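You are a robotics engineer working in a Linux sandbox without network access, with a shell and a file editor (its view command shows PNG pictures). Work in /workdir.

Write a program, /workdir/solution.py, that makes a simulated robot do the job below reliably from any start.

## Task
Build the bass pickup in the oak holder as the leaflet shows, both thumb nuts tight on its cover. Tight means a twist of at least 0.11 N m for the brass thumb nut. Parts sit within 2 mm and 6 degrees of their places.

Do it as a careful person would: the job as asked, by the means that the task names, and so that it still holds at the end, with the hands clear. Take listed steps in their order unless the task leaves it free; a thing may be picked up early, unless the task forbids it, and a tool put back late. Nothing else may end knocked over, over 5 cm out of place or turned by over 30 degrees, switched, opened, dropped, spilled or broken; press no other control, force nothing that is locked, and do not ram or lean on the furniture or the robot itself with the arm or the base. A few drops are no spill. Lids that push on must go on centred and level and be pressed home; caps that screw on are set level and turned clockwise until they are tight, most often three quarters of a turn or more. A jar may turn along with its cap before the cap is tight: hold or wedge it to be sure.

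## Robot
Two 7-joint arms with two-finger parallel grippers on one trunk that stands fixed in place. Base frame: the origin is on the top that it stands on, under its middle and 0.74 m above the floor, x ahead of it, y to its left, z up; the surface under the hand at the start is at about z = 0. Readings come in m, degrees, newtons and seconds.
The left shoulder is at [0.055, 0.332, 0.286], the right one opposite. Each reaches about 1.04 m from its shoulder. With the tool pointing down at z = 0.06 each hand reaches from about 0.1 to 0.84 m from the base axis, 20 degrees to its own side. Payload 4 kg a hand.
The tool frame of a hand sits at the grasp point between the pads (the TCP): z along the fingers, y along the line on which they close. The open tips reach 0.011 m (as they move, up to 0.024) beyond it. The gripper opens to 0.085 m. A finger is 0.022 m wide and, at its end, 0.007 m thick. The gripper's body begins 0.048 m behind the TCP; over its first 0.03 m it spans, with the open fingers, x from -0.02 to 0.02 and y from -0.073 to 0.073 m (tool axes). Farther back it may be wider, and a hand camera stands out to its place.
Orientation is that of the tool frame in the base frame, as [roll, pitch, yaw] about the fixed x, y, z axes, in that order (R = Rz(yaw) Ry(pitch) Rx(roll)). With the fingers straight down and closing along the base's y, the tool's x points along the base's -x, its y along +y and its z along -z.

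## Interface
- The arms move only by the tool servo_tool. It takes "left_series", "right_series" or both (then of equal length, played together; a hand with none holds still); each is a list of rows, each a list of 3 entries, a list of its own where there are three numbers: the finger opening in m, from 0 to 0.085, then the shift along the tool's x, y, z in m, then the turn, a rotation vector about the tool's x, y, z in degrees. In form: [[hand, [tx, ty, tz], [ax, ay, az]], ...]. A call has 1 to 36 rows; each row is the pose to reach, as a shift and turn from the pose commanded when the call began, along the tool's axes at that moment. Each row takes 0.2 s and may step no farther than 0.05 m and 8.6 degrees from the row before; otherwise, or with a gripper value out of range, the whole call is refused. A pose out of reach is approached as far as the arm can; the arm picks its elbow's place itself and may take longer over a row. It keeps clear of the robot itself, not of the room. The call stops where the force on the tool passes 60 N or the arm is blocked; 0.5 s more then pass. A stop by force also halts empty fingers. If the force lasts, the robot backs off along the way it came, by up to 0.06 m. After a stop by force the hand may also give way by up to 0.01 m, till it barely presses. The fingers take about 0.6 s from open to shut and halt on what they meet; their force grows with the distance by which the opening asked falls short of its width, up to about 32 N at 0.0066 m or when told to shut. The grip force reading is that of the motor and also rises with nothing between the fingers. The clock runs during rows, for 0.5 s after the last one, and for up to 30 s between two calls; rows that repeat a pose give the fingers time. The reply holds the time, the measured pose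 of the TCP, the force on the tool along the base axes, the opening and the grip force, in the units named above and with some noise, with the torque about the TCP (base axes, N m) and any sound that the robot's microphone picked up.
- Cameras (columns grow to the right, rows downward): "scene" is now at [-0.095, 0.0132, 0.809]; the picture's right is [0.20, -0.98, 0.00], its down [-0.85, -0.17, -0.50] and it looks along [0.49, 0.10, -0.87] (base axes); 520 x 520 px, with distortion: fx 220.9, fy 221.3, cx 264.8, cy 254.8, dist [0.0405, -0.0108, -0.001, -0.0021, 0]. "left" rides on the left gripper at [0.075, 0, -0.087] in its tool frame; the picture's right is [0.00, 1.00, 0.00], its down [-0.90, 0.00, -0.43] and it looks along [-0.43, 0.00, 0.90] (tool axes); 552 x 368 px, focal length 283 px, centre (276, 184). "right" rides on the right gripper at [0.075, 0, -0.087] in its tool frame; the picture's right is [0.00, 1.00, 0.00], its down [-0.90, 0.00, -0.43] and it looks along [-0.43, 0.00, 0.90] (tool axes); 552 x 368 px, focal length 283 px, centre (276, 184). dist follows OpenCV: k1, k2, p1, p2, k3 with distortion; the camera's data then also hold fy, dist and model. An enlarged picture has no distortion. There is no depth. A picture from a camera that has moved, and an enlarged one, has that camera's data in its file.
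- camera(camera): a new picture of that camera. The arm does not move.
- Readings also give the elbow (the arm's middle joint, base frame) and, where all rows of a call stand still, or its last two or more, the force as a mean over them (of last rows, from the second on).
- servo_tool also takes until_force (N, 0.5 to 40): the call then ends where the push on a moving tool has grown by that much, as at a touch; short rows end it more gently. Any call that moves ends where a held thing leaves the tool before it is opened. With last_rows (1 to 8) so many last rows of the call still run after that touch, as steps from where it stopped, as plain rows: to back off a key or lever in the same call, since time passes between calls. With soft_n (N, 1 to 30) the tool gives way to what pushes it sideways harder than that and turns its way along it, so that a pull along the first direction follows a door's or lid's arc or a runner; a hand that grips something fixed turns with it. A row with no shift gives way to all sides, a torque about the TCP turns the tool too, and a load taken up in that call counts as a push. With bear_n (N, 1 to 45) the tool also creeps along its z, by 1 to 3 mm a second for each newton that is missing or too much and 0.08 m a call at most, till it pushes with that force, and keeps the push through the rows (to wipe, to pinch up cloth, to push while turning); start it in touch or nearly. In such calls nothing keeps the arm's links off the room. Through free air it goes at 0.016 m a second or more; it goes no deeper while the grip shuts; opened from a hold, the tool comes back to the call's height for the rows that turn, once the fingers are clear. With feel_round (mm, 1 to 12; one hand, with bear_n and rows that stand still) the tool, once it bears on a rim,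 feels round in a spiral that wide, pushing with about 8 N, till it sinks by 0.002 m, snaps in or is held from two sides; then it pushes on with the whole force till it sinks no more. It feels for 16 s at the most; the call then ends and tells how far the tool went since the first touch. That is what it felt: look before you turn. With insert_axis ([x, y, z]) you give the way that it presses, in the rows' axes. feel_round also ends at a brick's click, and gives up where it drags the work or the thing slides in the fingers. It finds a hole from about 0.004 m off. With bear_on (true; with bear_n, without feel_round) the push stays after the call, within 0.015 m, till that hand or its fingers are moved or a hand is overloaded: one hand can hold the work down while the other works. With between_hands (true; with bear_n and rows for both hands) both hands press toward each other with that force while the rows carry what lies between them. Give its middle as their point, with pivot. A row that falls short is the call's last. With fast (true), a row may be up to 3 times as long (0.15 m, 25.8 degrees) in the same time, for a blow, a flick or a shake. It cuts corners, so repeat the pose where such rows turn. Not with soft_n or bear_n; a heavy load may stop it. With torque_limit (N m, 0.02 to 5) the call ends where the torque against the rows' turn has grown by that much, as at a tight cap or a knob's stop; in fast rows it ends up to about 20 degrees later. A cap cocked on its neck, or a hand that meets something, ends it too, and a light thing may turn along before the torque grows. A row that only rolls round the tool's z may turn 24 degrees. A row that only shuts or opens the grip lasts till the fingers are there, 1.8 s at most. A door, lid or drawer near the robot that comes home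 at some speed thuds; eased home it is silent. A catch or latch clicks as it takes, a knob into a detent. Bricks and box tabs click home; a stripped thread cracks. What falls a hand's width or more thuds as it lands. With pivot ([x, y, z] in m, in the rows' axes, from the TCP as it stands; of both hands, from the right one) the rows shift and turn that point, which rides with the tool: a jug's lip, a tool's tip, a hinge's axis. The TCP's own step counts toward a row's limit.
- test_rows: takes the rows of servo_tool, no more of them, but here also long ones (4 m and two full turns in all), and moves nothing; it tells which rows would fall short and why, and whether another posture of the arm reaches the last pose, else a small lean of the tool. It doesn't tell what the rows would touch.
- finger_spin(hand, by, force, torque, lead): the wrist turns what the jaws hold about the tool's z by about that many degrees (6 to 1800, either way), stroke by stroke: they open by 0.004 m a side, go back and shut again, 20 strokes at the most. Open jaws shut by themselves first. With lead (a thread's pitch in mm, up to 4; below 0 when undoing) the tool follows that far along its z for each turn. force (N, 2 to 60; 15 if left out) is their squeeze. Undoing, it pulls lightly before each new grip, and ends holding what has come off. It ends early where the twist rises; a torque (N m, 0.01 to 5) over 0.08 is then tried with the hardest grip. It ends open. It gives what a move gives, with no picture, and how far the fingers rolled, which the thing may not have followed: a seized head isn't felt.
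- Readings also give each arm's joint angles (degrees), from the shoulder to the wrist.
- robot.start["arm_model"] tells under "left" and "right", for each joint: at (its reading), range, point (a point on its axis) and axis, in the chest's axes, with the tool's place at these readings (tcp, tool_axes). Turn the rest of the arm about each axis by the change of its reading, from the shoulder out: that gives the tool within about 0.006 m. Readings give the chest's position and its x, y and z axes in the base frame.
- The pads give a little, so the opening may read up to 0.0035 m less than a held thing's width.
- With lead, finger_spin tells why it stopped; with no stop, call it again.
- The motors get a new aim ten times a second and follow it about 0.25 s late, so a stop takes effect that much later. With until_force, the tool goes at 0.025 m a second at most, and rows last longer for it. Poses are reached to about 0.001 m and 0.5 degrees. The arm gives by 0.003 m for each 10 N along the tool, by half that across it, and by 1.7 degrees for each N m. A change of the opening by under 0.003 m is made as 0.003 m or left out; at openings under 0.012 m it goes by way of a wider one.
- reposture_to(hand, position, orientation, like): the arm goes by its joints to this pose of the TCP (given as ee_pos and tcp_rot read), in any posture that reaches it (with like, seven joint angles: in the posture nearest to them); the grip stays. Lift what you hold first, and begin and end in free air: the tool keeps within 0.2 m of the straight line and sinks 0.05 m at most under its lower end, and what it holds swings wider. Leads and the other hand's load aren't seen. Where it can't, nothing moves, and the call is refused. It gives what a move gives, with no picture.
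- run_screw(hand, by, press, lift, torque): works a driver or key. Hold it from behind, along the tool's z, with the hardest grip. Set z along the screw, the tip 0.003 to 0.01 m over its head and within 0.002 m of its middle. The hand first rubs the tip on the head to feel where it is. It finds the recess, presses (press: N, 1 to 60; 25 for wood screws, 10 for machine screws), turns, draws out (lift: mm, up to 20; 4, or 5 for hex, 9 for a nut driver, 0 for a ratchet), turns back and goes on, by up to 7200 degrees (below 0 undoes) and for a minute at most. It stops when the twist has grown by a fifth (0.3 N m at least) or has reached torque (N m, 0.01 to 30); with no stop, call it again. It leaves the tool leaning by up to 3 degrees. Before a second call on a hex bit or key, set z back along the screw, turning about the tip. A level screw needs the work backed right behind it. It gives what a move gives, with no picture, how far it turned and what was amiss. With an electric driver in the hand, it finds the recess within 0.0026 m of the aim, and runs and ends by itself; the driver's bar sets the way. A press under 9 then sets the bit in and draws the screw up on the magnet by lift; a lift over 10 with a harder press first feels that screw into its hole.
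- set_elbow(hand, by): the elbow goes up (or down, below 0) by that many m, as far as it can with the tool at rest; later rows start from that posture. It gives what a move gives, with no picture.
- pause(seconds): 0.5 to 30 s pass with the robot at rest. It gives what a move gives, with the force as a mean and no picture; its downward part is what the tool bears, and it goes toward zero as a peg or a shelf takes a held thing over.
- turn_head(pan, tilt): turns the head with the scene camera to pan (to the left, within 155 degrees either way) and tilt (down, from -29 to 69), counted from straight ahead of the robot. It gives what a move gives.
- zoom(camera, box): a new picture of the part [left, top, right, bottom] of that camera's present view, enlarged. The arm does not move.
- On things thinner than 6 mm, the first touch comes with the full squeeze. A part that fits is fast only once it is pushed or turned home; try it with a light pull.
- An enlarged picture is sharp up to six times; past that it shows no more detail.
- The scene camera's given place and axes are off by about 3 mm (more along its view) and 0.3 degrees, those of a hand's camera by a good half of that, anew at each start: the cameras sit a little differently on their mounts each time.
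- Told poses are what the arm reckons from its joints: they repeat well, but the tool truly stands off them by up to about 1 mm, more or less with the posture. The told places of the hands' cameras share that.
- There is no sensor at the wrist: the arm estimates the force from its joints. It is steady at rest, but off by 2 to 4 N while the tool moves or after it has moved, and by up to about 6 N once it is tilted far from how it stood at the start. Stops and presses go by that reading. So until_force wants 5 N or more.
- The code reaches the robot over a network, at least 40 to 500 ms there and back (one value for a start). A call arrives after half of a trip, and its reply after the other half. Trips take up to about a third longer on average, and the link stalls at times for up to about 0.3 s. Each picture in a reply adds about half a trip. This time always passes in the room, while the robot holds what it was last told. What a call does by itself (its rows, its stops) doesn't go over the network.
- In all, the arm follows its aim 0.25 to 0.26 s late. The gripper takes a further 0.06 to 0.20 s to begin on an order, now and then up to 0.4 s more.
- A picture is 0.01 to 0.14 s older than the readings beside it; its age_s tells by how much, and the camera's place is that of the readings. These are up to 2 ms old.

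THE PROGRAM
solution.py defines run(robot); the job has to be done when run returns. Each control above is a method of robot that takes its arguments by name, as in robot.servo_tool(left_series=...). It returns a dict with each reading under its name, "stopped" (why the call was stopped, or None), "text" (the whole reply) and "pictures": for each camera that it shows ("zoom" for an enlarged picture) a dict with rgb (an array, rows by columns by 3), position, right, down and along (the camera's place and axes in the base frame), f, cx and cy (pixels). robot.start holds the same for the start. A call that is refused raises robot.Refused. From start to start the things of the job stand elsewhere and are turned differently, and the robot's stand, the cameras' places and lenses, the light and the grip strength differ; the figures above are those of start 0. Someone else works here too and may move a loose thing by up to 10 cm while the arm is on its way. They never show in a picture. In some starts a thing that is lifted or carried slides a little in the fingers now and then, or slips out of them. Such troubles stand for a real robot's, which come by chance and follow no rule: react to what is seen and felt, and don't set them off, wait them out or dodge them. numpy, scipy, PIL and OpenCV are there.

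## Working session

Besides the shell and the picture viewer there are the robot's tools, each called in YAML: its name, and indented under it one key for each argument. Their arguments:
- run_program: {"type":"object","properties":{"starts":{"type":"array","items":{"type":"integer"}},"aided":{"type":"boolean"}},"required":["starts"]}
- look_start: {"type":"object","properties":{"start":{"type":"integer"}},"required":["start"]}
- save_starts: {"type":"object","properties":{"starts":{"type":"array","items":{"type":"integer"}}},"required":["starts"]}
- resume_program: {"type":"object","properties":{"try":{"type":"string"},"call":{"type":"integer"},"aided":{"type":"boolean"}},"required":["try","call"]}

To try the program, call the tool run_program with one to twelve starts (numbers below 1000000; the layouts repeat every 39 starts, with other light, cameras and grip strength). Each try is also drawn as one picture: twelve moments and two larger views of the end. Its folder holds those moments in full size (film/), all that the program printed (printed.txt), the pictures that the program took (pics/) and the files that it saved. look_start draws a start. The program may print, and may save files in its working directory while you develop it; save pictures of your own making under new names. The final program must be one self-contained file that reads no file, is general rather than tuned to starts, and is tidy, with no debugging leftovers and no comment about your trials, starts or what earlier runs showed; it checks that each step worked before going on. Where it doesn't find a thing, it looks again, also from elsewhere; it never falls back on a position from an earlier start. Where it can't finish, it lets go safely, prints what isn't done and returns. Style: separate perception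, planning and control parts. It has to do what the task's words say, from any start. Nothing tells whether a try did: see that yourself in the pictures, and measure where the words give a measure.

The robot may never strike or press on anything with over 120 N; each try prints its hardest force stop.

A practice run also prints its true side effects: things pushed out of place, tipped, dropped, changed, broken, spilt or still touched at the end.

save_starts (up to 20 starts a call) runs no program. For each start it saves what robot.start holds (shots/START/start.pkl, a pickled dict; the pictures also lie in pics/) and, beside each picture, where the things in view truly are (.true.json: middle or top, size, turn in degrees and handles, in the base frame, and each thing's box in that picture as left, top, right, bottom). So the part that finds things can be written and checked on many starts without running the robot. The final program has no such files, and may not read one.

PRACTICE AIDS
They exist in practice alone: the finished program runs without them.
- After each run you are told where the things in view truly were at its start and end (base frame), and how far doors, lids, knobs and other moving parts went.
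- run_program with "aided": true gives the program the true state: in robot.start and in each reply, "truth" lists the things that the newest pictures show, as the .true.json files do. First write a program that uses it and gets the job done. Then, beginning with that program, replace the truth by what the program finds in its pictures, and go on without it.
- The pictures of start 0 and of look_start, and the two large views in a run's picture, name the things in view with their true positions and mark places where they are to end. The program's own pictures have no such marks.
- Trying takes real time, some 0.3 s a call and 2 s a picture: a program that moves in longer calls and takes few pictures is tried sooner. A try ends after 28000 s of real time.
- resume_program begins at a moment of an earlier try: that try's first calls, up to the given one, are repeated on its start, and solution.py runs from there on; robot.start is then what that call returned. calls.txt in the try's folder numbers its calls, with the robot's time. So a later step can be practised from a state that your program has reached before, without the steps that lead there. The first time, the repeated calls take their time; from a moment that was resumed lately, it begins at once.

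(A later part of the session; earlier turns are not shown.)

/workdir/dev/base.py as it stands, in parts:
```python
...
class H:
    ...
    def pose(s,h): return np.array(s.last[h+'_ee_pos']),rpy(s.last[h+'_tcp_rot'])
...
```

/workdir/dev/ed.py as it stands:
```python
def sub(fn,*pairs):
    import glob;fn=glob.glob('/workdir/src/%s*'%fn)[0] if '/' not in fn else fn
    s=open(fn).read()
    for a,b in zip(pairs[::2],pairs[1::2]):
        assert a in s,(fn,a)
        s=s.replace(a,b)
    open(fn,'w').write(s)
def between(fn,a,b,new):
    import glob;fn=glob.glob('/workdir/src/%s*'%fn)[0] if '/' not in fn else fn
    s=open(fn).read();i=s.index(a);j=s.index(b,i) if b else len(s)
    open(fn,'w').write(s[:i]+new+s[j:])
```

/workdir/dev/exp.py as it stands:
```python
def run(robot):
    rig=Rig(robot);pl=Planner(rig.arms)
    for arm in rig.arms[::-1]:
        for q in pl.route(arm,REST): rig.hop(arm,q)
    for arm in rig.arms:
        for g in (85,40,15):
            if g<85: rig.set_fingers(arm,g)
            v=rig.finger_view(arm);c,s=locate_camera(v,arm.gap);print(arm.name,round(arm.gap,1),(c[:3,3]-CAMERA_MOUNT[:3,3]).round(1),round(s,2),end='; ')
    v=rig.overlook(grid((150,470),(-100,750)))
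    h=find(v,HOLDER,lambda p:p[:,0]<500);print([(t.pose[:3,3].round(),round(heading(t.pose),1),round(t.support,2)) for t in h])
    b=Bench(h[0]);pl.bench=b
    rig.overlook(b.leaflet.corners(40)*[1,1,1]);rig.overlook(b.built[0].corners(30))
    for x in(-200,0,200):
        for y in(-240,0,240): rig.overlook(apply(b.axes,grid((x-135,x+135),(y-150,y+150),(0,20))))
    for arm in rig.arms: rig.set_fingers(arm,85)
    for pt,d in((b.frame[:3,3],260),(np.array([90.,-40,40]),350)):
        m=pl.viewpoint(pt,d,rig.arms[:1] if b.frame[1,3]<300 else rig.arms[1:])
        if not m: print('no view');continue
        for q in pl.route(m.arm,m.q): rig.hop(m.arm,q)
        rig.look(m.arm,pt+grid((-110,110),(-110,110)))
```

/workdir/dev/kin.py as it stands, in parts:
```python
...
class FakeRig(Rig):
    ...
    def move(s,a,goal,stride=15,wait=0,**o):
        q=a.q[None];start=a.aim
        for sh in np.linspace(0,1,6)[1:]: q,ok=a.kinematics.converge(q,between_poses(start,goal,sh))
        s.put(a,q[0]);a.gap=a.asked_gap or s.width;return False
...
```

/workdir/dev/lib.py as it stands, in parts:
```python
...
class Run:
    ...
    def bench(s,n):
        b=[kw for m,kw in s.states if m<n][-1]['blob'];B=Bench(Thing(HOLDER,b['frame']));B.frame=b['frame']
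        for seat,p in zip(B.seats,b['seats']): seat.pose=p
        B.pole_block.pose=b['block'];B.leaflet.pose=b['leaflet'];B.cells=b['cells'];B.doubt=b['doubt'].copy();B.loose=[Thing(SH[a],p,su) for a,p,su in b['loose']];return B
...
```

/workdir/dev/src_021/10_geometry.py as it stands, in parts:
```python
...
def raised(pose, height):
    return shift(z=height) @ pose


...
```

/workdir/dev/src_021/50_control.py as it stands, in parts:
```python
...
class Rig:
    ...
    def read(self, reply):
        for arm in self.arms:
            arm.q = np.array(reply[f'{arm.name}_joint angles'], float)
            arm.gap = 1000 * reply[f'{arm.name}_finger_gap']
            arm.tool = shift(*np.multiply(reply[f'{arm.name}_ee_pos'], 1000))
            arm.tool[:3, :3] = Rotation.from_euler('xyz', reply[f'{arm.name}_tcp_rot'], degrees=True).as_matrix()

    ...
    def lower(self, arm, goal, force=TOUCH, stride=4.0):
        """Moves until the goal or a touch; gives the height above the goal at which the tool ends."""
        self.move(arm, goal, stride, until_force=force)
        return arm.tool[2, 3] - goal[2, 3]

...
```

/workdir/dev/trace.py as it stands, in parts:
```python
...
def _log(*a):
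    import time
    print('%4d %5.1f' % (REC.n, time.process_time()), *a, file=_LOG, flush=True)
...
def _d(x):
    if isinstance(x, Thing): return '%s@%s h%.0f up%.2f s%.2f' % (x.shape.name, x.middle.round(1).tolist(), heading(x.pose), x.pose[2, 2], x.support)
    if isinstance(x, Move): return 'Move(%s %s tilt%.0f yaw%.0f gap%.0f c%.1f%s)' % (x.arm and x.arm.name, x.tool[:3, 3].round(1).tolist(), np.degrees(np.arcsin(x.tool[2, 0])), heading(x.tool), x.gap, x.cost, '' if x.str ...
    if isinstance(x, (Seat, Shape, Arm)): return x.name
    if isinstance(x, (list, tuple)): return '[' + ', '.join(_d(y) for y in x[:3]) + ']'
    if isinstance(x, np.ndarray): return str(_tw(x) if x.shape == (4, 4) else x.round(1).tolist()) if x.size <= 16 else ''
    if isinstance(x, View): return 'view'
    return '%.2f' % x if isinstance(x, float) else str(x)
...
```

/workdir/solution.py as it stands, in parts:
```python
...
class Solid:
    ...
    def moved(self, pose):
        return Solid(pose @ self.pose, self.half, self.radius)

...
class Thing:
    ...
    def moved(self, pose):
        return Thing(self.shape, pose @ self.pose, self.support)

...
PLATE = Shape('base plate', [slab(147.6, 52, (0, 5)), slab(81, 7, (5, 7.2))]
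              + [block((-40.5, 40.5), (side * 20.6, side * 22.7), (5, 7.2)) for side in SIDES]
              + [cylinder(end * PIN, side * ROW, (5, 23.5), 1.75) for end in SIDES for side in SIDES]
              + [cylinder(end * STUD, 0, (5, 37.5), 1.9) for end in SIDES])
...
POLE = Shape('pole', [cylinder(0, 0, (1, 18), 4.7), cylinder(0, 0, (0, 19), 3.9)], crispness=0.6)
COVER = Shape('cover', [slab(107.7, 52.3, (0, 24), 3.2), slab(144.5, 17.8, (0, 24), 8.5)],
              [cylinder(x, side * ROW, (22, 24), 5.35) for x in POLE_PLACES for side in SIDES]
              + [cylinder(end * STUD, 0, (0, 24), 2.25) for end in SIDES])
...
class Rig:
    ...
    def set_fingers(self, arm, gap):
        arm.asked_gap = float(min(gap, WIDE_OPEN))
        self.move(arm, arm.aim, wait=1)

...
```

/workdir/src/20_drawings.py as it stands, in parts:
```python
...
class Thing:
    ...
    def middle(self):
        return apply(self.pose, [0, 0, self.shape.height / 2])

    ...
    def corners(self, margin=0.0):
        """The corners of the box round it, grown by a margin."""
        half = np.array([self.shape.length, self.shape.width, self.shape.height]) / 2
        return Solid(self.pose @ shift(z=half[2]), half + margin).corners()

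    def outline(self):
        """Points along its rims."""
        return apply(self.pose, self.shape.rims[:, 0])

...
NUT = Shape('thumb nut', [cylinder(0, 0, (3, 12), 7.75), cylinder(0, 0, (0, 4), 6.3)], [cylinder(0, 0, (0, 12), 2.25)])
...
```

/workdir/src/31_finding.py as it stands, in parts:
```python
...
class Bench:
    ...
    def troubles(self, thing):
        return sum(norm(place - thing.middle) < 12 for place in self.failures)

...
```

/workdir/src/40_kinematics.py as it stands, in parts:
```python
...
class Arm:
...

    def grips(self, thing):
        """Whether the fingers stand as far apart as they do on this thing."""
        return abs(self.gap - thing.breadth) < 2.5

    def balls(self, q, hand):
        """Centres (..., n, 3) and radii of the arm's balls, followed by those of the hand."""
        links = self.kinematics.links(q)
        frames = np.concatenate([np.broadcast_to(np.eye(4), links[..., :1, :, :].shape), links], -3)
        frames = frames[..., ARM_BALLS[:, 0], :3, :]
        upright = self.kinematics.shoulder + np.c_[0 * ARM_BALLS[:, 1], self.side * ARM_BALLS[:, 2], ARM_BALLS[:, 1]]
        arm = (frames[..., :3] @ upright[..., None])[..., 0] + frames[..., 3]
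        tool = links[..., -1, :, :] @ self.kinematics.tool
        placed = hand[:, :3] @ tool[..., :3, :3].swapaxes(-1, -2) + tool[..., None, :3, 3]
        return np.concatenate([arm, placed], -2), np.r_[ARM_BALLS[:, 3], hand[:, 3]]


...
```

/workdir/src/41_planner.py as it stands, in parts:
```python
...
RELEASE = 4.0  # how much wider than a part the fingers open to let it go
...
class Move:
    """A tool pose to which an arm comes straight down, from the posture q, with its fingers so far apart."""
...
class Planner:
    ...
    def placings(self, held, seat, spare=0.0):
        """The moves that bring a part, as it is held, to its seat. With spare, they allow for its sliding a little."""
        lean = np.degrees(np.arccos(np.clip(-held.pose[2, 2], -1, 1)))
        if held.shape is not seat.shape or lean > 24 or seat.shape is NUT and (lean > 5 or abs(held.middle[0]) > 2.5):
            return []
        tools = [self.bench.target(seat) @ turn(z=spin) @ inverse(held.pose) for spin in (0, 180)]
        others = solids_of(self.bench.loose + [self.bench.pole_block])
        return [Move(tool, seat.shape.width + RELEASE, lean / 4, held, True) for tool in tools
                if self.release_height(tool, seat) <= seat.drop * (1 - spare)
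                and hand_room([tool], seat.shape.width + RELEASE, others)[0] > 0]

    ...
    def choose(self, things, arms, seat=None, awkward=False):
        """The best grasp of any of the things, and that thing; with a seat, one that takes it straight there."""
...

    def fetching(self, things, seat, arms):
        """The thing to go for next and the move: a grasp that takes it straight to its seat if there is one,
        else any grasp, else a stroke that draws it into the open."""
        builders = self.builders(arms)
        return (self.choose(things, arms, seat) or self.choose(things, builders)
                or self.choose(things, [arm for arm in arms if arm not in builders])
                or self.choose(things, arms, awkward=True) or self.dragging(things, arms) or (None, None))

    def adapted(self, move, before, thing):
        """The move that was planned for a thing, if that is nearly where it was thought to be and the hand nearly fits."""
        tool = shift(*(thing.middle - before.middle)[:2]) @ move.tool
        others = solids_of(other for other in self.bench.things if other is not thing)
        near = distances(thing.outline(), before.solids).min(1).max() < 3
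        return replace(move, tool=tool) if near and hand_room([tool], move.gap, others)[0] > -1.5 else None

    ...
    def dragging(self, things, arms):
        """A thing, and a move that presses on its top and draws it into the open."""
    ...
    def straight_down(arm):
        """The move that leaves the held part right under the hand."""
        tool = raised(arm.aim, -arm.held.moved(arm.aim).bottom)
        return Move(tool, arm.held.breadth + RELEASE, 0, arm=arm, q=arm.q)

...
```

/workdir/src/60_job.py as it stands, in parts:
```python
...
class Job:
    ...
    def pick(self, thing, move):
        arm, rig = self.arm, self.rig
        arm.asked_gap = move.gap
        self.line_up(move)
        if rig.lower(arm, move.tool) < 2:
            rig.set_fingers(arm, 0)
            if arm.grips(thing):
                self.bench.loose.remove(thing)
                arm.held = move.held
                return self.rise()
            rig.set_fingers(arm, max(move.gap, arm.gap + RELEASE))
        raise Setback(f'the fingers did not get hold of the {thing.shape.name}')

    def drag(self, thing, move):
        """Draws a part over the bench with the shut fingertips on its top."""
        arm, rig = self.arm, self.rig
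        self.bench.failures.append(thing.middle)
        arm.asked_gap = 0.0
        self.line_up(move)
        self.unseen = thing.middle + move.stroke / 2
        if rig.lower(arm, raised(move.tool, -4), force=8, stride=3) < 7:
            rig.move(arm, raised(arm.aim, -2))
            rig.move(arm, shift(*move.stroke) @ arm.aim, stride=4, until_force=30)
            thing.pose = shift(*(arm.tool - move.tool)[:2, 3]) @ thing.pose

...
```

View /workdir/pics/s0.png

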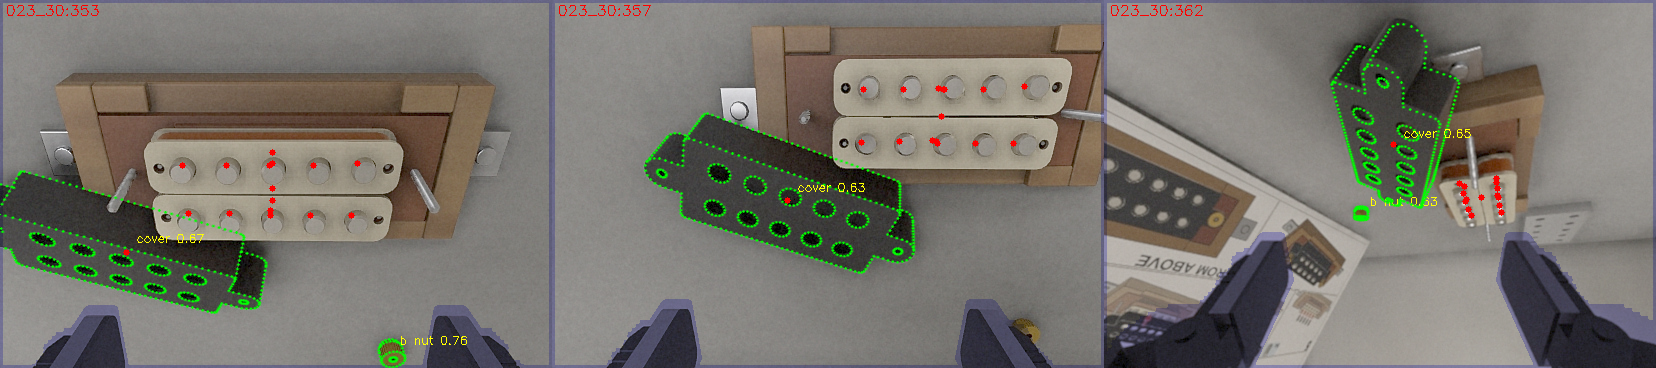

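```bash
cd /workdir; export OMP_NUM_THREADS=1 OPENBLAS_NUM_THREADS=1; cat > /tmp/e.py <<'E'
exec(open('/workdir/dev/ed.py').read())
between('40','    def grips','    def balls','''    def grips(self, held):
        """Whether the fingers stand as far apart as they do on this thing; one that leaned may be held by its corners."""
        return held.breadth - 2.5 < self.gap < max(held.breadth, np.ptp(held.outline()[:, 1])) + 2.5

''')
sub('60',"if arm.grips(thing):","if arm.grips(move.held):",
'''        if rig.lower(arm, raised(move.tool, -4), force=8, stride=3) < 7:
''','''        depth = 4 + thing.askew * (thing.corners()[:, 2].max() - thing.middle[2])
        if rig.lower(arm, raised(move.tool, -depth), force=8, stride=3) < depth + 3:
''')
sub('41','''        if held.shape is not seat.shape or lean > 24 or seat.shape is NUT and (lean > 5 or abs(held.middle[0]) > 2.5):
            return []
''','''        if held.shape is not seat.shape or lean > 24 or abs(held.pose[1, 2]) > 0.08:
            return []
        if seat.shape is NUT and (lean > 5 or abs(held.middle[0]) > 2.5):
            return []
''',
"return Move(tool, arm.held.breadth + RELEASE, 0, arm=arm, q=arm.q)","return Move(tool, arm.gap + RELEASE + 2, 0, arm=arm, q=arm.q)")
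between('41','    def fetching','    def adapted','''    def fetching(self, things, seat, arms):
        """The thing to go for next and the move: a grasp that takes it straight to its seat if there is one,
        else any grasp, else a stroke that draws it into the open. That also gets its turn where grasps keep failing."""
        builders = self.builders(arms)
        stubborn = [thing for thing in things if self.bench.troubles(thing) % 4 == 3]
        return (self.dragging(stubborn, arms) or self.choose(things, arms, seat) or self.choose(things, builders)
                or self.choose(things, [arm for arm in arms if arm not in builders])
                or self.choose(things, arms, awkward=True) or self.dragging(things, arms) or (None, None))

''')
E
python3 /tmp/e.py; ls dev; cat dev/build.sh; cat dev/slips.py | head -30; python3 dev/slips.py 022 023 | cut -c1-200
```

```text
base.py
build.sh
calls.py
ed.py
evalfind.py
exp.py
gleamfeat.py
gleamset.py
gleamshow.py
hops.py
insp.py
insp2.py
kin.py
layouts.pkl
layouts.py
lg.sh
lib.py
load.py
lying.py
lyset.pkl
lyset.py
lyshow.py
map.py
meas.py
near.py
polebad.py
poleev.py
polefeat.py
poleset.py
reachmap.py
rec.py
refine.py
refine0.py
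regev.py
regsum.py
resume.py
seemiss.py
seen.py
sheet.py
show.py
slips.py
spins.py
src_021
stats.py
stops.py
survey0.py
t1.py
t2.py
t_survey.py
trace.py
why.py
x1.py
x2.py
#!/bin/bash
# build.sh [final | dev | exp]
cd /workdir
case "$1" in
 final) cat src/*.py > solution.py;;
 exp) cat src/[1-5]*.py dev/exp.py dev/rec.py > solution.py;;
 *) cat src/*.py dev/trace.py dev/rec.py > solution.py;;
esac
python3 -m py_compile solution.py && wc -l solution.py
from lib import *
import sys,re,glob
for d in sorted(sum([glob.glob('runs/%s*_start*'%a) for a in sys.argv[1:]],[])):
    try: R=Run(d)
    except Exception as e: continue
    ns=sorted(R.calls);prev=None
    for n in ns:
        nm,kw,r=R.calls[n]
        if not isinstance(r,dict) or 'left_finger_gap' not in r: continue
        if prev is not None and nm!='finger_spin':
            for h in('left','right'):
                g0,g1=prev[h+'_finger_gap'],r[h+'_finger_gap']
                asked=kw.get(h+'_series',[[None]])[-1][0]
                if g0>0.006 and g1<g0-0.004 and prev[h+'_gripper_force']>10 and (asked in(None,0)):
                    name={9:'pole',14:'x',22:'coil',51:'y'}
                    p0=np.array(prev[h+'_ee_pos'])*1000;p1=np.array(r[h+'_ee_pos'])*1000
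                    T0=[t for t in prev.get('truth',[]) if norm(np.array(t['centre'])*1000-p0)<55 and abs(min(t['size'][:2])-g0)<.004]
                    T0.sort(key=lambda t:-t['centre'][2])
                    nme=T0[0]['name'] if T0 else '?'
                    old=[np.array(t['centre']) for t in prev.get('truth',[])]
                    new=[]
                    for m in range(n+1,min(n+9,ns[-1])):
                        rr=R.calls.get(m,(0,0,{}))[2]
                        new=[t for t in (rr.get('truth',[]) if isinstance(rr,dict) else []) if t['name']==nme and all(norm(np.array(t['centre'])-o)>.003 for o in old)] or new
                    print(d[5:].replace('start',''),n,nm[:5],nme,'z0 %.0f z1 %.0f'%(p0[2],p1[2]),[(np.round(np.array(t['centre'])*1000).astype(int).tolist(),t.get('tilt')) for t in new][:2])
        prev=r
022_11 48 servo bar magnet z0 27 z1 79 []
022_13 123 servo steel pole z0 33 z1 105 [([442, 102, 5], 90)]
022_17 157 repos steel pole z0 105 z1 106 [([388, 137, 5], 90), ([244, 151, 10], 1)]
022_17 312 servo steel pole z0 116 z1 110 [([323, 242, 5], 90)]
022_17 323 servo steel pole z0 95 z1 84 [([397, 229, 5], 90)]
022_5 181 servo steel pole z0 33 z1 105 [([236, 138, 5], 90)]
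022_5 328 repos steel pole z0 102 z1 98 [([245, 187, 5], 90)]
022_9 34 repos pickup base plate z0 96 z1 88 [([220, -150, 19], 0)]
022_9 361 repos pickup cover z0 102 z1 104 [([328, -159, 12], 0)]
023_15 290 repos steel pole z0 104 z1 105 [([259, 356, 21], 0)]
023_26 70 servo bar magnet z0 27 z1 100 [([391, 395, 3], 180)]
023_26 79 servo bar magnet z0 27 z1 99 [([384, 368, 5], 3)]
023_26 138 servo wound coil z0 32 z1 77 [([218, 53, 7], 0)]
023_30 203 servo steel pole z0 33 z1 72 [([337, 259, 5], 90)]
023_30 350 repos pickup cover z0 101 z1 102 [([379, 2, 22], 24)]
```

```bash
cd /workdir; cat > dev/drops.py <<'E'


# ---- practice only: lets carried parts fall, to exercise the recovery ----
_DROPS = Counter()
_RNG = []
_hop0 = Rig.hop
def _hop(self, arm, q):
    if not _RNG: _RNG.append(random.Random(int(self.lenses['scene']['rgb'].sum())))
    rng, held = _RNG[0], arm.held
    if held and _DROPS[held.shape] < {POLE: 4, PLATE: 1, COVER: 2}.get(held.shape, 2) and rng.random() < (0.2 if held.shape is POLE else 0.4):
        _DROPS[held.shape] += 1
        _hop0(self, arm, arm.q + min(1, rng.uniform(0.3, 1.15)) * (q - arm.q))
        _log('DROP', _d(held.moved(arm.tool)))
        self.set_fingers(arm, arm.gap + 5)
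        return self.set_fingers(arm, 0)
    _hop0(self, arm, q)
Rig.hop = _hop
E
sed -i 's# exp) cat# drops) cat src/*.py dev/trace.py dev/drops.py dev/rec.py > solution.py;;\n exp) cat#' dev/build.sh; sed -i "s/    print('setbacks:'.*/    print('setbacks: %d' % len(_SB))/" dev/trace.py; dev/build.sh drops
```

```text
2324 solution.py
```

run_program:
  starts: [10,24,31,32,33,34,35,36,37,38,30,1]
  aided: true

```text
start 10: the program ran to its end; ended at 1430 s after 575 calls; force stops 0; side effects: none; picture: runs/024_start10/film.png
truly, at the start (base frame, m): pickup base plate middle [0.215, -0.141, 0.019], turned -83.0 degrees; bar magnet middle [0.315, -0.111, 0.003], turned 66.0 degrees; wound coil middle [0.389, 0.167, 0.007], turned 88.0 degrees; bar magnet middle [0.392, -0.084, 0.003], turned -122.0 degrees; wound coil middle [0.225, 0.066, 0.007], turned 95.0 degrees; steel pole middle [0.157, 0.174, 0.01], turned 7.0 degrees; steel pole middle [0.265, 0.179, 0.01], turned 83.0 degrees; steel pole middle [0.189, 0.311, 0.01], turned 133.0 degrees; steel pole middle [0.514, 0.339, 0.01], turned -77.0 degrees; steel pole middle [0.173, 0.13, 0.01], turned 23.0 degrees; steel pole middle [0.407, 0.349, 0.01], turned 169.0 degrees; steel pole middle [0.474, 0.366, 0.01], turned 95.0 degrees; steel pole middle [0.434, 0.029, 0.01], turned -16.0 degrees; steel pole middle [0.408, 0.247, 0.01], turned -62.0 degrees; pickup cover middle [0.466, 0.131, 0.012], turned -86.0 degrees; brass thumb nut middle [0.27, 0.101, 0.006], turned 109.0 degrees
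truly, at the end (base frame, m): pickup base plate middle [0.335, 0.077, 0.035], turned -90.0 degrees; bar magnet middle [0.322, 0.076, 0.024], turned 90.0 degrees; wound coil middle [0.347, 0.076, 0.035], turned 90.0 degrees; bar magnet middle [0.347, 0.076, 0.024], turned -90.0 degrees; wound coil middle [0.265, -0.173, 0.011], turned 30.0 degrees; steel pole middle [0.157, 0.174, 0.01], turned 7.0 degrees; steel pole middle [0.265, 0.179, 0.01], turned 83.0 degrees; steel pole middle [0.107, 0.012, 0.01], turned -23.0 degrees; steel pole middle [0.189, 0.311, 0.01], turned 133.0 degrees; steel pole middle [0.514, 0.339, 0.01], turned -77.0 degrees; steel pole middle [0.173, 0.13, 0.01], turned 23.0 degrees; steel pole middle [0.407, 0.349, 0.01], turned 169.0 degrees; steel pole middle [0.474, 0.366, 0.01], turned 95.0 degrees; steel pole middle [0.434, 0.029, 0.01], turned -16.0 degrees; steel pole middle [0.408, 0.247, 0.01], turned -62.0 degrees; pickup cover middle [0.466, 0.131, 0.012], turned -86.0 degrees
Giving up: the near coil could not be put in: no coil is to be found.
Not done: near coil, far pole 1, far pole 2, far pole 3, far pole 4, far pole 5, near pole 1, near pole 2, near pole 3, near pole 4, near pole 5, cover, right thumb nut, left thumb nut.
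setbacks: 17
real time 2160 cpu 477

start 24: the program ran to its end; ended at 1623 s after 560 calls; force stops 0; side effects: none; picture: runs/024_start24/film.png
truly, at the start (base frame, m): pickup base plate middle [0.211, -0.028, 0.019], turned -169.0 degrees; bar magnet middle [0.429, -0.175, 0.003], turned 149.0 degrees; wound coil middle [0.186, 0.207, 0.007], turned 14.0 degrees; bar magnet middle [0.172, 0.061, 0.003], turned -9.0 degrees; wound coil middle [0.397, 0.358, 0.007], turned 42.0 degrees; steel pole middle [0.158, 0.285, 0.01], turned 69.0 degrees; steel pole middle [0.12, 0.154, 0.01], turned 154.0 degrees; steel pole middle [0.263, 0.226, 0.01], turned -157.0 degrees; steel pole middle [0.254, 0.16, 0.01], turned 117.0 degrees; steel pole middle [0.265, 0.131, 0.01], turned 20.0 degrees; steel pole middle [0.239, 0.077, 0.01], turned 153.0 degrees; steel pole middle [0.455, 0.233, 0.01], turned -128.0 degrees; steel pole middle [0.336, 0.451, 0.01], turned -74.0 degrees; steel pole middle [0.395, -0.01, 0.01], turned 83.0 degrees; steel pole middle [0.436, 0.088, 0.01], turned 107.0 degrees; pickup cover middle [0.239, -0.147, 0.012], turned 2.0 degrees
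truly, at the end (base frame, m): pickup base plate middle [0.334, 0.128, 0.035], turned -90.0 degrees; wound coil middle [0.346, 0.127, 0.035], turned -89.0 degrees; bar magnet middle [0.346, 0.128, 0.024], turned -89.0 degrees; wound coil middle [0.322, 0.127, 0.035], turned -89.0 degrees; steel pole middle [0.322, 0.163, 0.037], turned 169.0 degrees; steel pole middle [0.322, 0.109, 0.037], turned -168.0 degrees; steel pole middle [0.323, 0.091, 0.037], turned -100.0 degrees; steel pole middle [0.346, 0.11, 0.037], turned 123.0 degrees; steel pole middle [0.347, 0.092, 0.037], turned -35.0 degrees; steel pole middle [0.346, 0.146, 0.037], turned 170.0 degrees; steel pole middle [0.322, 0.145, 0.037], turned 34.0 degrees; steel pole middle [0.322, 0.127, 0.037], turned -86.0 degrees; steel pole middle [0.346, 0.164, 0.037], turned 102.0 degrees; steel pole middle [0.347, 0.128, 0.037], turned 102.0 degrees; pickup cover middle [0.334, 0.127, 0.033], turned -89.0 degrees; brass thumb nut middle [0.335, 0.064, 0.051], turned -16.0 degrees
The pickup is built and both thumb nuts are tight.
setbacks: 4
real time 1514 cpu 153

start 31: the program ran to its end; ended at 1010 s after 279 calls; force stops 0; side effects: none; picture: runs/024_start31/film.png
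truly, at the start (base frame, m): pickup base plate middle [0.215, -0.101, 0.019], turned -101.0 degrees; bar magnet middle [0.411, 0.04, 0.003], turned 66.0 degrees; wound coil middle [0.435, 0.204, 0.007], turned 146.0 degrees; bar magnet middle [0.461, -0.224, 0.003], turned 124.0 degrees; wound coil middle [0.18, 0.109, 0.007], turned -57.0 degrees; steel pole middle [0.362, 0.238, 0.01], turned -166.0 degrees; steel pole middle [0.348, 0.32, 0.01], turned -112.0 degrees; steel pole middle [0.44, 0.364, 0.01], turned -97.0 degrees; steel pole middle [0.416, 0.134, 0.01], turned 7.0 degrees; steel pole middle [0.479, 0.129, 0.01], turned -128.0 degrees; steel pole middle [0.347, 0.284, 0.01], turned 140.0 degrees; steel pole middle [0.38, 0.344, 0.01], turned -136.0 degrees; steel pole middle [0.398, 0.1, 0.01], turned -23.0 degrees; steel pole middle [0.409, 0.343, 0.01], turned -16.0 degrees; pickup cover middle [0.355, -0.137, 0.012], turned 110.0 degrees; brass thumb nut middle [0.388, 0.306, 0.006], turned -155.0 degrees
truly, at the end (base frame, m): pickup base plate middle [0.238, 0.028, 0.013], turned -77.0 degrees; bar magnet middle [0.411, 0.04, 0.003], turned 66.0 degrees; wound coil middle [0.435, 0.204, 0.007], turned 146.0 degrees; bar magnet middle [0.461, -0.224, 0.003], turned 124.0 degrees; wound coil middle [0.18, 0.109, 0.007], turned -58.0 degrees; steel pole middle [0.362, 0.238, 0.01], turned -166.0 degrees; steel pole middle [0.348, 0.32, 0.01], turned -112.0 degrees; steel pole middle [0.44, 0.364, 0.01], turned -97.0 degrees; steel pole middle [0.416, 0.134, 0.01], turned 7.0 degrees; steel pole middle [0.479, 0.129, 0.01], turned -128.0 degrees; steel pole middle [0.347, 0.284, 0.01], turned 140.0 degrees; steel pole middle [0.38, 0.344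, 0.01], turned -136.0 degrees; steel pole middle [0.398, 0.1, 0.01], turned -23.0 degrees; steel pole middle [0.192, 0.286, 0.01], turned -173.0 degrees; steel pole middle [0.409, 0.343, 0.01], turned -16.0 degrees; pickup cover middle [0.355, -0.137, 0.012], turned 110.0 degrees
Giving up: the base plate could not be put in: no base plate is to be found.
Not done: base plate, far magnet, near magnet, far coil, near coil, far pole 1, far pole 2, far pole 3, far pole 4, far pole 5, near pole 1, near pole 2, near pole 3, near pole 4, near pole 5, cover, right thumb nut, left thumb nut.
setbacks: 13
real time 2163 cpu 536

start 32: the program ran to its end; ended at 1621 s after 720 calls; force stops 0; side effects: none; picture: runs/024_start32/film.png
truly, at the start (base frame, m): pickup base plate middle [0.18, 0.216, 0.019], turned 71.0 degrees; bar magnet middle [0.425, -0.04, 0.003], turned 96.0 degrees; wound coil middle [0.356, 0.51, 0.007], turned 180.0 degrees; bar magnet middle [0.26, -0.135, 0.003], turned 98.0 degrees; wound coil middle [0.44, 0.32, 0.007], turned 9.0 degrees; steel pole middle [0.353, 0.357, 0.01], turned 135.0 degrees; steel pole middle [0.45, 0.477, 0.01], turned 33.0 degrees; steel pole middle [0.399, 0.13, 0.01], turned 2.0 degrees; steel pole middle [0.307, 0.298, 0.01], turned 120.0 degrees; steel pole middle [0.398, 0.102, 0.01], turned -73.0 degrees; steel pole middle [0.411, 0.242, 0.01], turned -171.0 degrees; steel pole middle [0.45, 0.102, 0.01], turned 14.0 degrees; pickup cover middle [0.348, -0.038, 0.012], turned -76.0 degrees; brass thumb nut middle [0.341, 0.415, 0.006], turned -90.0 degrees; brass thumb nut middle [0.439, 0.205, 0.006], turned 153.0 degrees; pickup leaflet middle [0.617, 0.177, 0.133], turned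 -89.0 degrees
truly, at the end (base frame, m): pickup base plate middle [0.335, 0.177, 0.035], turned 90.0 degrees; wound coil middle [0.323, 0.177, 0.035], turned 90.0 degrees; wound coil middle [0.347, 0.177, 0.035], turned -90.0 degrees; steel pole middle [0.347, 0.195, 0.037], turned 124.0 degrees; steel pole middle [0.323, 0.141, 0.037], turned 33.0 degrees; steel pole middle [0.347, 0.141, 0.037], turned 49.0 degrees; steel pole middle [0.347, 0.159, 0.037], turned 78.0 degrees; steel pole middle [0.323, 0.159, 0.037], turned -57.0 degrees; steel pole middle [0.323, 0.195, 0.037], turned 100.0 degrees; steel pole middle [0.347, 0.177, 0.037], turned 11.0 degrees; pickup cover middle [0.458, 0.088, 0.012], turned -117.0 degrees; brass thumb nut middle [0.341, 0.415, 0.006], turned -90.0 degrees; brass thumb nut middle [0.455, 0.217, 0.006], turned 147.0 degrees
Giving up: the cover could not be put in: no cover is to be found.
Not done: cover, right thumb nut, left thumb nut.
setbacks: 21
real time 2013 cpu 376

start 33: the program ran to its end; ended at 1913 s after 840 calls; force stops 0; side effects: none; picture: runs/024_start33/film.png
truly, at the start (base frame, m): pickup base plate middle [0.288, 0.033, 0.019], turned 53.0 degrees; bar magnet middle [0.239, 0.176, 0.003], turned 23.0 degrees; bar magnet middle [0.478, 0.401, 0.003], turned -78.0 degrees; wound coil middle [0.476, 0.55, 0.007], turned -96.0 degrees; steel pole middle [0.416, 0.545, 0.01], turned 143.0 degrees; steel pole middle [0.373, 0.427, 0.01], turned -3.0 degrees; steel pole middle [0.404, 0.39, 0.01], turned -4.0 degrees; steel pole middle [0.459, 0.328, 0.01], turned 8.0 degrees; pickup cover middle [0.445, 0.198, 0.012], turned -68.0 degrees; burnt valve middle [0.296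, -0.151, 0.063], turned -105.0 degrees; output valve middle [0.242, -0.151, 0.063], turned -62.0 degrees; pickup leaflet middle [0.617, 0.293, 0.133], turned -90.0 degrees; burnt valve middle [0.296, -0.215, 0.063], turned -55.0 degrees; scrap tray middle [0.429, -0.181, 0.015], turned -90.0 degrees; pole block middle [0.259, 0.492, 0.006], turned -90.0 degrees; output valve middle [0.242, -0.215, 0.063], turned -122.0 degrees
truly, at the end (base frame, m): pickup base plate middle [0.335, 0.277, 0.035], turned 90.0 degrees; wound coil middle [0.323, 0.276, 0.035], turned -90.0 degrees; bar magnet middle [0.322, 0.276, 0.024], turned -90.0 degrees; wound coil middle [0.347, 0.277, 0.035], turned -90.0 degrees; steel pole middle [0.323, 0.294, 0.037], turned -125.0 degrees; steel pole middle [0.347, 0.295, 0.037], turned 123.0 degrees; steel pole middle [0.323, 0.312, 0.037], turned -78.0 degrees; steel pole middle [0.347, 0.24, 0.037], turned -101.0 degrees; steel pole middle [0.347, 0.313, 0.037], turned 34.0 degrees; steel pole middle [0.347, 0.259, 0.037], turned -20.0 degrees; pickup cover middle [0.384, 0.362, 0.026], turned -90.0 degrees; brass thumb nut middle [0.327, 0.417, 0.006], turned 114.0 degrees
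Giving up: the cover could not be put in: the fingers did not get hold of the cover.
Not done: cover, right thumb nut, left thumb nut.
setbacks: 28
real time 2193 cpu 444

start 34: the program ran to its end; ended at 1842 s after 853 calls; force stops 0; side effects: none; picture: runs/024_start34/film.png
truly, at the start (base frame, m): pickup base plate middle [0.174, -0.223, 0.019], turned -98.0 degrees; bar magnet middle [0.458, 0.041, 0.003], turned -41.0 degrees; wound coil middle [0.375, 0.35, 0.007], turned 124.0 degrees; bar magnet middle [0.398, -0.08, 0.003], turned 59.0 degrees; wound coil middle [0.187, 0.146, 0.007], turned 108.0 degrees; steel pole middle [0.429, 0.209, 0.01], turned -13.0 degrees; steel pole middle [0.475, 0.235, 0.01], turned -127.0 degrees; steel pole middle [0.468, 0.341, 0.01], turned -112.0 degrees; steel pole middle [0.463, 0.133, 0.01], turned -69.0 degrees; steel pole middle [0.485, 0.171, 0.01], turned 35.0 degrees; pickup cover middle [0.154, -0.037, 0.012], turned 160.0 degrees; brass thumb nut middle [0.286, -0.186, 0.006], turned -24.0 degrees; brass thumb nut middle [0.327, -0.146, 0.006], turned -106.0 degrees; pickup leaflet middle [0.614, 0.062, 0.133], turned -89.0 degrees; burnt valve middle [0.296, -0.351, 0.063], turned -105.0 degrees; pole block middle [0.259, 0.292, 0.006], turned -90.0 degrees
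truly, at the end (base frame, m): pickup base plate middle [0.334, 0.077, 0.035], turned -90.0 degrees; bar magnet middle [0.322, 0.077, 0.024], turned -90.0 degrees; wound coil middle [0.346, 0.077, 0.035], turned 90.0 degrees; steel pole middle [0.346, 0.076, 0.037], turned -11.0 degrees; steel pole middle [0.322, 0.094, 0.037], turned 64.0 degrees; steel pole middle [0.346, 0.112, 0.037], turned 146.0 degrees; steel pole middle [0.346, 0.058, 0.037], turned -34.0 degrees; steel pole middle [0.322, 0.112, 0.037], turned 11.0 degrees; pickup cover middle [0.335, 0.076, 0.033], turned -91.0 degrees; brass thumb nut middle [0.353, 0.014, 0.028], turned -101.0 degrees; brass thumb nut middle [0.333, 0.013, 0.051], turned -68.0 degrees
Giving up: the left thumb nut could not be put in: no thumb nut is to be found.
Not done: left thumb nut.
setbacks: 26
real time 1743 cpu 224

start 35: the program ran to its end; ended at 1148 s after 445 calls; force stops 0; side effects: none; picture: runs/024_start35/film.png
truly, at the start (base frame, m): pickup base plate middle [0.372, -0.011, 0.019], turned -5.0 degrees; bar magnet middle [0.555, -0.119, 0.003], turned 142.0 degrees; wound coil middle [0.131, 0.195, 0.007], turned 144.0 degrees; bar magnet middle [0.188, 0.054, 0.003], turned 97.0 degrees; wound coil middle [0.371, 0.415, 0.007], turned -130.0 degrees; steel pole middle [0.248, 0.158, 0.01], turned 89.0 degrees; steel pole middle [0.578, 0.422, 0.01], turned -106.0 degrees; steel pole middle [0.258, 0.001, 0.01], turned -165.0 degrees; steel pole middle [0.248, 0.267, 0.01], turned 125.0 degrees; steel pole middle [0.264, 0.226, 0.01], turned 65.0 degrees; steel pole middle [0.364, 0.319, 0.01], turned 24.0 degrees; steel pole middle [0.416, 0.295, 0.01], turned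 -121.0 degrees; steel pole middle [0.333, 0.334, 0.01], turned 17.0 degrees; pickup cover middle [0.429, 0.176, 0.012], turned 98.0 degrees; brass thumb nut middle [0.456, 0.327, 0.006], turned -20.0 degrees; pole block middle [0.259, 0.392, 0.006], turned -90.0 degrees
truly, at the end (base frame, m): pickup base plate middle [0.335, 0.178, 0.035], turned 90.0 degrees; bar magnet middle [0.322, 0.178, 0.024], turned -90.0 degrees; wound coil middle [0.347, 0.178, 0.035], turned 90.0 degrees; wound coil middle [0.353, -0.068, 0.011], turned 180.0 degrees; steel pole middle [0.578, 0.422, 0.01], turned -106.0 degrees; steel pole middle [0.386, 0.312, 0.005], turned 69.0 degrees; steel pole middle [0.416, 0.295, 0.01], turned -121.0 degrees; steel pole middle [0.333, 0.334, 0.01], turned 15.0 degrees; pickup cover middle [0.429, 0.176, 0.012], turned 98.0 degrees; brass thumb nut middle [0.456, 0.327, 0.006], turned -20.0 degrees
Giving up: the near coil could not be put in: no coil is to be found.
Not done: near coil, far pole 1, far pole 2, far pole 3, far pole 4, far pole 5, near pole 1, near pole 2, near pole 3, near pole 4, near pole 5, cover, right thumb nut, left thumb nut.
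setbacks: 17
real time 2058 cpu 445

start 36: the program ran to its end; ended at 1256 s after 468 calls; force stops 0; side effects: none; picture: runs/024_start36/film.png
truly, at the start (base frame, m): pickup base plate middle [0.168, -0.155, 0.019], turned 1.0 degrees; bar magnet middle [0.467, 0.093, 0.003], turned 101.0 degrees; wound coil middle [0.342, 0.277, 0.007], turned 109.0 degrees; bar magnet middle [0.547, -0.198, 0.003], turned 77.0 degrees; wound coil middle [0.464, 0.286, 0.007], turned -78.0 degrees; steel pole middle [0.271, -0.037, 0.01], turned -113.0 degrees; steel pole middle [0.414, 0.323, 0.01], turned -179.0 degrees; steel pole middle [0.516, 0.359, 0.01], turned -83.0 degrees; steel pole middle [0.281, -0.191, 0.01], turned 47.0 degrees; steel pole middle [0.262, 0.166, 0.01], turned 43.0 degrees; steel pole middle [0.257, 0.052, 0.01], turned 14.0 degrees; steel pole middle [0.414, 0.087, 0.01], turned -25.0 degrees; pickup cover middle [0.358, -0.19, 0.012], turned 112.0 degrees; brass thumb nut middle [0.32, -0.072, 0.006], turned -57.0 degrees; pole block middle [0.259, 0.292, 0.006], turned -90.0 degrees; pickup leaflet middle [0.604, 0.079, 0.133], turned -92.0 degrees
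truly, at the end (base frame, m): pickup base plate middle [0.334, 0.078, 0.035], turned 90.0 degrees; bar magnet middle [0.322, 0.078, 0.024], turned 91.0 degrees; wound coil middle [0.345, 0.2, 0.024], turned 111.0 degrees; wound coil middle [0.346, 0.078, 0.035], turned -90.0 degrees; steel pole middle [0.414, 0.323, 0.01], turned -179.0 degrees; steel pole middle [0.516, 0.359, 0.01], turned -83.0 degrees; steel pole middle [0.262, 0.166, 0.01], turned 43.0 degrees; steel pole middle [0.494, 0.072, 0.005], turned 107.0 degrees; pickup cover middle [0.358, -0.19, 0.012], turned 112.0 degrees
Giving up: the near coil could not be put in: no coil is to be found.
Not done: near coil, far pole 1, far pole 2, far pole 3, far pole 4, far pole 5, near pole 1, near pole 2, near pole 3, near pole 4, near pole 5, cover, right thumb nut, left thumb nut.
setbacks: 22
real time 1979 cpu 403

start 37: the program ran to its end; ended at 1668 s after 606 calls; force stops 0; side effects: none; picture: runs/024_start37/film.png
truly, at the start (base frame, m): pickup base plate middle [0.164, 0.003, 0.019], turned 8.0 degrees; bar magnet middle [0.376, -0.029, 0.003], turned -104.0 degrees; wound coil middle [0.361, 0.328, 0.007], turned -81.0 degrees; bar magnet middle [0.431, 0.078, 0.003], turned 66.0 degrees; wound coil middle [0.409, 0.334, 0.007], turned -88.0 degrees; steel pole middle [0.484, 0.415, 0.01], turned 114.0 degrees; steel pole middle [0.272, 0.145, 0.01], turned -173.0 degrees; steel pole middle [0.451, 0.263, 0.01], turned -53.0 degrees; steel pole middle [0.461, 0.216, 0.01], turned -57.0 degrees; steel pole middle [0.384, 0.457, 0.01], turned -167.0 degrees; steel pole middle [0.422, 0.238, 0.01], turned 155.0 degrees; steel pole middle [0.489, 0.242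, 0.01], turned 89.0 degrees; pickup cover middle [0.189, -0.168, 0.012], turned 47.0 degrees; brass thumb nut middle [0.26, -0.071, 0.006], turned -57.0 degrees; pickup leaflet middle [0.614, 0.138, 0.133], turned -89.0 degrees; pole block middle [0.259, 0.342, 0.006], turned -90.0 degrees
truly, at the end (base frame, m): pickup base plate middle [0.334, 0.128, 0.035], turned -90.0 degrees; bar magnet middle [0.323, 0.128, 0.024], turned -90.0 degrees; wound coil middle [0.347, 0.127, 0.035], turned -90.0 degrees; bar magnet middle [0.347, 0.128, 0.024], turned 90.0 degrees; wound coil middle [0.323, 0.127, 0.035], turned -90.0 degrees; steel pole middle [0.323, 0.128, 0.037], turned 167.0 degrees; steel pole middle [0.347, 0.146, 0.037], turned 119.0 degrees; steel pole middle [0.347, 0.092, 0.037], turned 110.0 degrees; steel pole middle [0.323, 0.11, 0.037], turned -146.0 degrees; steel pole middle [0.347, 0.128, 0.037], turned -78.0 degrees; steel pole middle [0.323, 0.146, 0.037], turned 57.0 degrees; steel pole middle [0.323, 0.092, 0.037], turned 56.0 degrees; steel pole middle [0.347, 0.11, 0.037], turned 124.0 degrees; steel pole middle [0.346, 0.164, 0.037], turned -78.0 degrees; steel pole middle [0.323, 0.164, 0.037], turned -57.0 degrees; pickup cover middle [0.335, 0.127, 0.033], turned 90.0 degrees
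The pickup is built and both thumb nuts are tight.
setbacks: 7
real time 1535 cpu 155

start 38: the program ran to its end; ended at 1959 s after 715 calls; force stops 0; side effects: none; picture: runs/024_start38/film.png
truly, at the start (base frame, m): pickup base plate middle [0.224, -0.108, 0.019], turned 67.0 degrees; bar magnet middle [0.459, -0.001, 0.003], turned -62.0 degrees; wound coil middle [0.144, 0.205, 0.007], turned 107.0 degrees; bar magnet middle [0.496, 0.151, 0.003], turned 85.0 degrees; wound coil middle [0.374, 0.349, 0.007], turned 119.0 degrees; steel pole middle [0.444, 0.145, 0.01], turned 63.0 degrees; steel pole middle [0.437, 0.364, 0.01], turned -75.0 degrees; steel pole middle [0.253, 0.072, 0.01], turned 41.0 degrees; steel pole middle [0.331, 0.468, 0.01], turned 66.0 degrees; steel pole middle [0.438, 0.331, 0.01], turned 30.0 degrees; steel pole middle [0.454, 0.41, 0.01], turned -170.0 degrees; steel pole middle [0.461, 0.089, 0.01], turned 40.0 degrees; pickup cover middle [0.359, -0.052, 0.012], turned -79.0 degrees; brass thumb nut middle [0.409, 0.133, 0.006], turned 90.0 degrees; brass thumb nut middle [0.407, 0.232, 0.006], turned -154.0 degrees; pole block middle [0.259, 0.392, 0.006], turned -90.0 degrees
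truly, at the end (base frame, m): pickup base plate middle [0.334, 0.177, 0.035], turned 90.0 degrees; wound coil middle [0.322, 0.176, 0.035], turned -90.0 degrees; bar magnet middle [0.346, 0.176, 0.024], turned 90.0 degrees; wound coil middle [0.346, 0.176, 0.035], turned 90.0 degrees; steel pole middle [0.346, 0.14, 0.037], turned 146.0 degrees; steel pole middle [0.347, 0.212, 0.037], turned -101.0 degrees; steel pole middle [0.323, 0.212, 0.037], turned -55.0 degrees; steel pole middle [0.346, 0.176, 0.037], turned 33.0 degrees; steel pole middle [0.322, 0.158, 0.037], turned 33.0 degrees; steel pole middle [0.322, 0.176, 0.037], turned 8.0 degrees; steel pole middle [0.323, 0.194, 0.037], turned 56.0 degrees; steel pole middle [0.322, 0.14, 0.037], turned 169.0 degrees; steel pole middle [0.346, 0.194, 0.037], turned -2.0 degrees; pickup cover middle [0.334, 0.176, 0.033], turned -91.0 degrees; brass thumb nut middle [0.333, 0.113, 0.051], turned -27.0 degrees; brass thumb nut middle [0.335, 0.241, 0.051], turned -159.0 degrees
The pickup is built and both thumb nuts are tight.
setbacks: 14
real time 1964 cpu 257

start 30: the program ran to its end; ended at 1351 s after 471 calls; force stops 0; side effects: none; picture: runs/024_start30/film.png
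truly, at the start (base frame, m): pickup base plate middle [0.306, -0.128, 0.019], turned -106.0 degrees; bar magnet middle [0.241, 0.038, 0.003], turned 79.0 degrees; wound coil middle [0.437, 0.356, 0.007], turned -8.0 degrees; bar magnet middle [0.45, 0.044, 0.003], turned -175.0 degrees; wound coil middle [0.438, 0.245, 0.007], turned -113.0 degrees; steel pole middle [0.467, 0.001, 0.01], turned 150.0 degrees; steel pole middle [0.494, 0.197, 0.01], turned -13.0 degrees; steel pole middle [0.335, 0.246, 0.01], turned -108.0 degrees; steel pole middle [0.336, 0.321, 0.01], turned 114.0 degrees; steel pole middle [0.387, -0.053, 0.01], turned 51.0 degrees; steel pole middle [0.486, 0.099, 0.01], turned 14.0 degrees; pickup cover middle [0.455, -0.184, 0.012], turned 81.0 degrees; brass thumb nut middle [0.475, 0.156, 0.006], turned 53.0 degrees; pickup leaflet middle [0.618, 0.077, 0.133], turned -90.0 degrees; pole block middle [0.259, 0.292, 0.006], turned -90.0 degrees; burnt valve middle [0.296, -0.351, 0.063], turned -105.0 degrees
truly, at the end (base frame, m): pickup base plate middle [0.334, 0.077, 0.035], turned -90.0 degrees; wound coil middle [0.346, 0.077, 0.035], turned -90.0 degrees; bar magnet middle [0.322, 0.078, 0.024], turned 90.0 degrees; wound coil middle [0.308, -0.19, 0.011], turned -150.0 degrees; steel pole middle [0.467, 0.001, 0.01], turned 150.0 degrees; steel pole middle [0.494, 0.197, 0.01], turned -13.0 degrees; steel pole middle [0.335, 0.246, 0.01], turned -108.0 degrees; steel pole middle [0.336, 0.321, 0.01], turned 114.0 degrees; steel pole middle [0.387, -0.053, 0.01], turned 51.0 degrees; steel pole middle [0.486, 0.099, 0.01], turned 14.0 degrees; pickup cover middle [0.455, -0.184, 0.012], turned 81.0 degrees; brass thumb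 nut middle [0.475, 0.156, 0.006], turned 53.0 degrees
Giving up: the near coil could not be put in: no coil is to be found.
Not done: near coil, far pole 1, far pole 2, far pole 3, far pole 4, far pole 5, near pole 1, near pole 2, near pole 3, near pole 4, near pole 5, cover, right thumb nut, left thumb nut.
setbacks: 17
real time 2087 cpu 452

start 1: the program ran to its end; ended at 1663 s after 619 calls; force stops 0; side effects: none; picture: runs/024_start1/film.png
truly, at the start (base frame, m): pickup base plate middle [0.118, -0.078, 0.019], turned 90.0 degrees; bar magnet middle [0.474, -0.067, 0.003], turned -96.0 degrees; wound coil middle [0.444, 0.084, 0.007], turned 32.0 degrees; bar magnet middle [0.532, -0.18, 0.003], turned -107.0 degrees; wound coil middle [0.415, 0.235, 0.007], turned -102.0 degrees; steel pole middle [0.462, 0.247, 0.01], turned 123.0 degrees; steel pole middle [0.263, 0.081, 0.01], turned 129.0 degrees; steel pole middle [0.503, 0.331, 0.01], turned 3.0 degrees; steel pole middle [0.258, 0.135, 0.01], turned 126.0 degrees; steel pole middle [0.346, 0.302, 0.01], turned 114.0 degrees; steel pole middle [0.291, -0.031, 0.01], turned -112.0 degrees; steel pole middle [0.179, 0.046, 0.01], turned -135.0 degrees; steel pole middle [0.353, 0.238, 0.01], turned 151.0 degrees; pickup cover middle [0.298, -0.138, 0.012], turned -112.0 degrees; brass thumb nut middle [0.19, 0.387, 0.006], turned 122.0 degrees; brass thumb nut middle [0.336, -0.246, 0.006], turned 12.0 degrees
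truly, at the end (base frame, m): pickup base plate middle [0.334, 0.078, 0.035], turned 90.0 degrees; bar magnet middle [0.347, 0.078, 0.024], turned -90.0 degrees; wound coil middle [0.347, 0.078, 0.035], turned 90.0 degrees; wound coil middle [0.323, 0.077, 0.035], turned -90.0 degrees; steel pole middle [0.323, 0.096, 0.037], turned -123.0 degrees; steel pole middle [0.323, 0.042, 0.037], turned 102.0 degrees; steel pole middle [0.347, 0.042, 0.037], turned -150.0 degrees; steel pole middle [0.323, 0.114, 0.037], turned -32.0 degrees; steel pole middle [0.347, 0.06, 0.037], turned 102.0 degrees; steel pole middle [0.323, 0.06, 0.037], turned 102.0 degrees; steel pole middle [0.347, 0.078, 0.037], turned -101.0 degrees; steel pole middle [0.347, 0.096, 0.037], turned -101.0 degrees; steel pole middle [0.323, 0.078, 0.037], turned 124.0 degrees; steel pole middle [0.347, 0.114, 0.037], turned 130.0 degrees; pickup cover middle [0.335, 0.077, 0.033], turned -90.0 degrees; brass thumb nut middle [0.334, 0.142, 0.051], turned 59.0 degrees
The pickup is built and both thumb nuts are tight.
setbacks: 10
real time 1784 cpu 229
```

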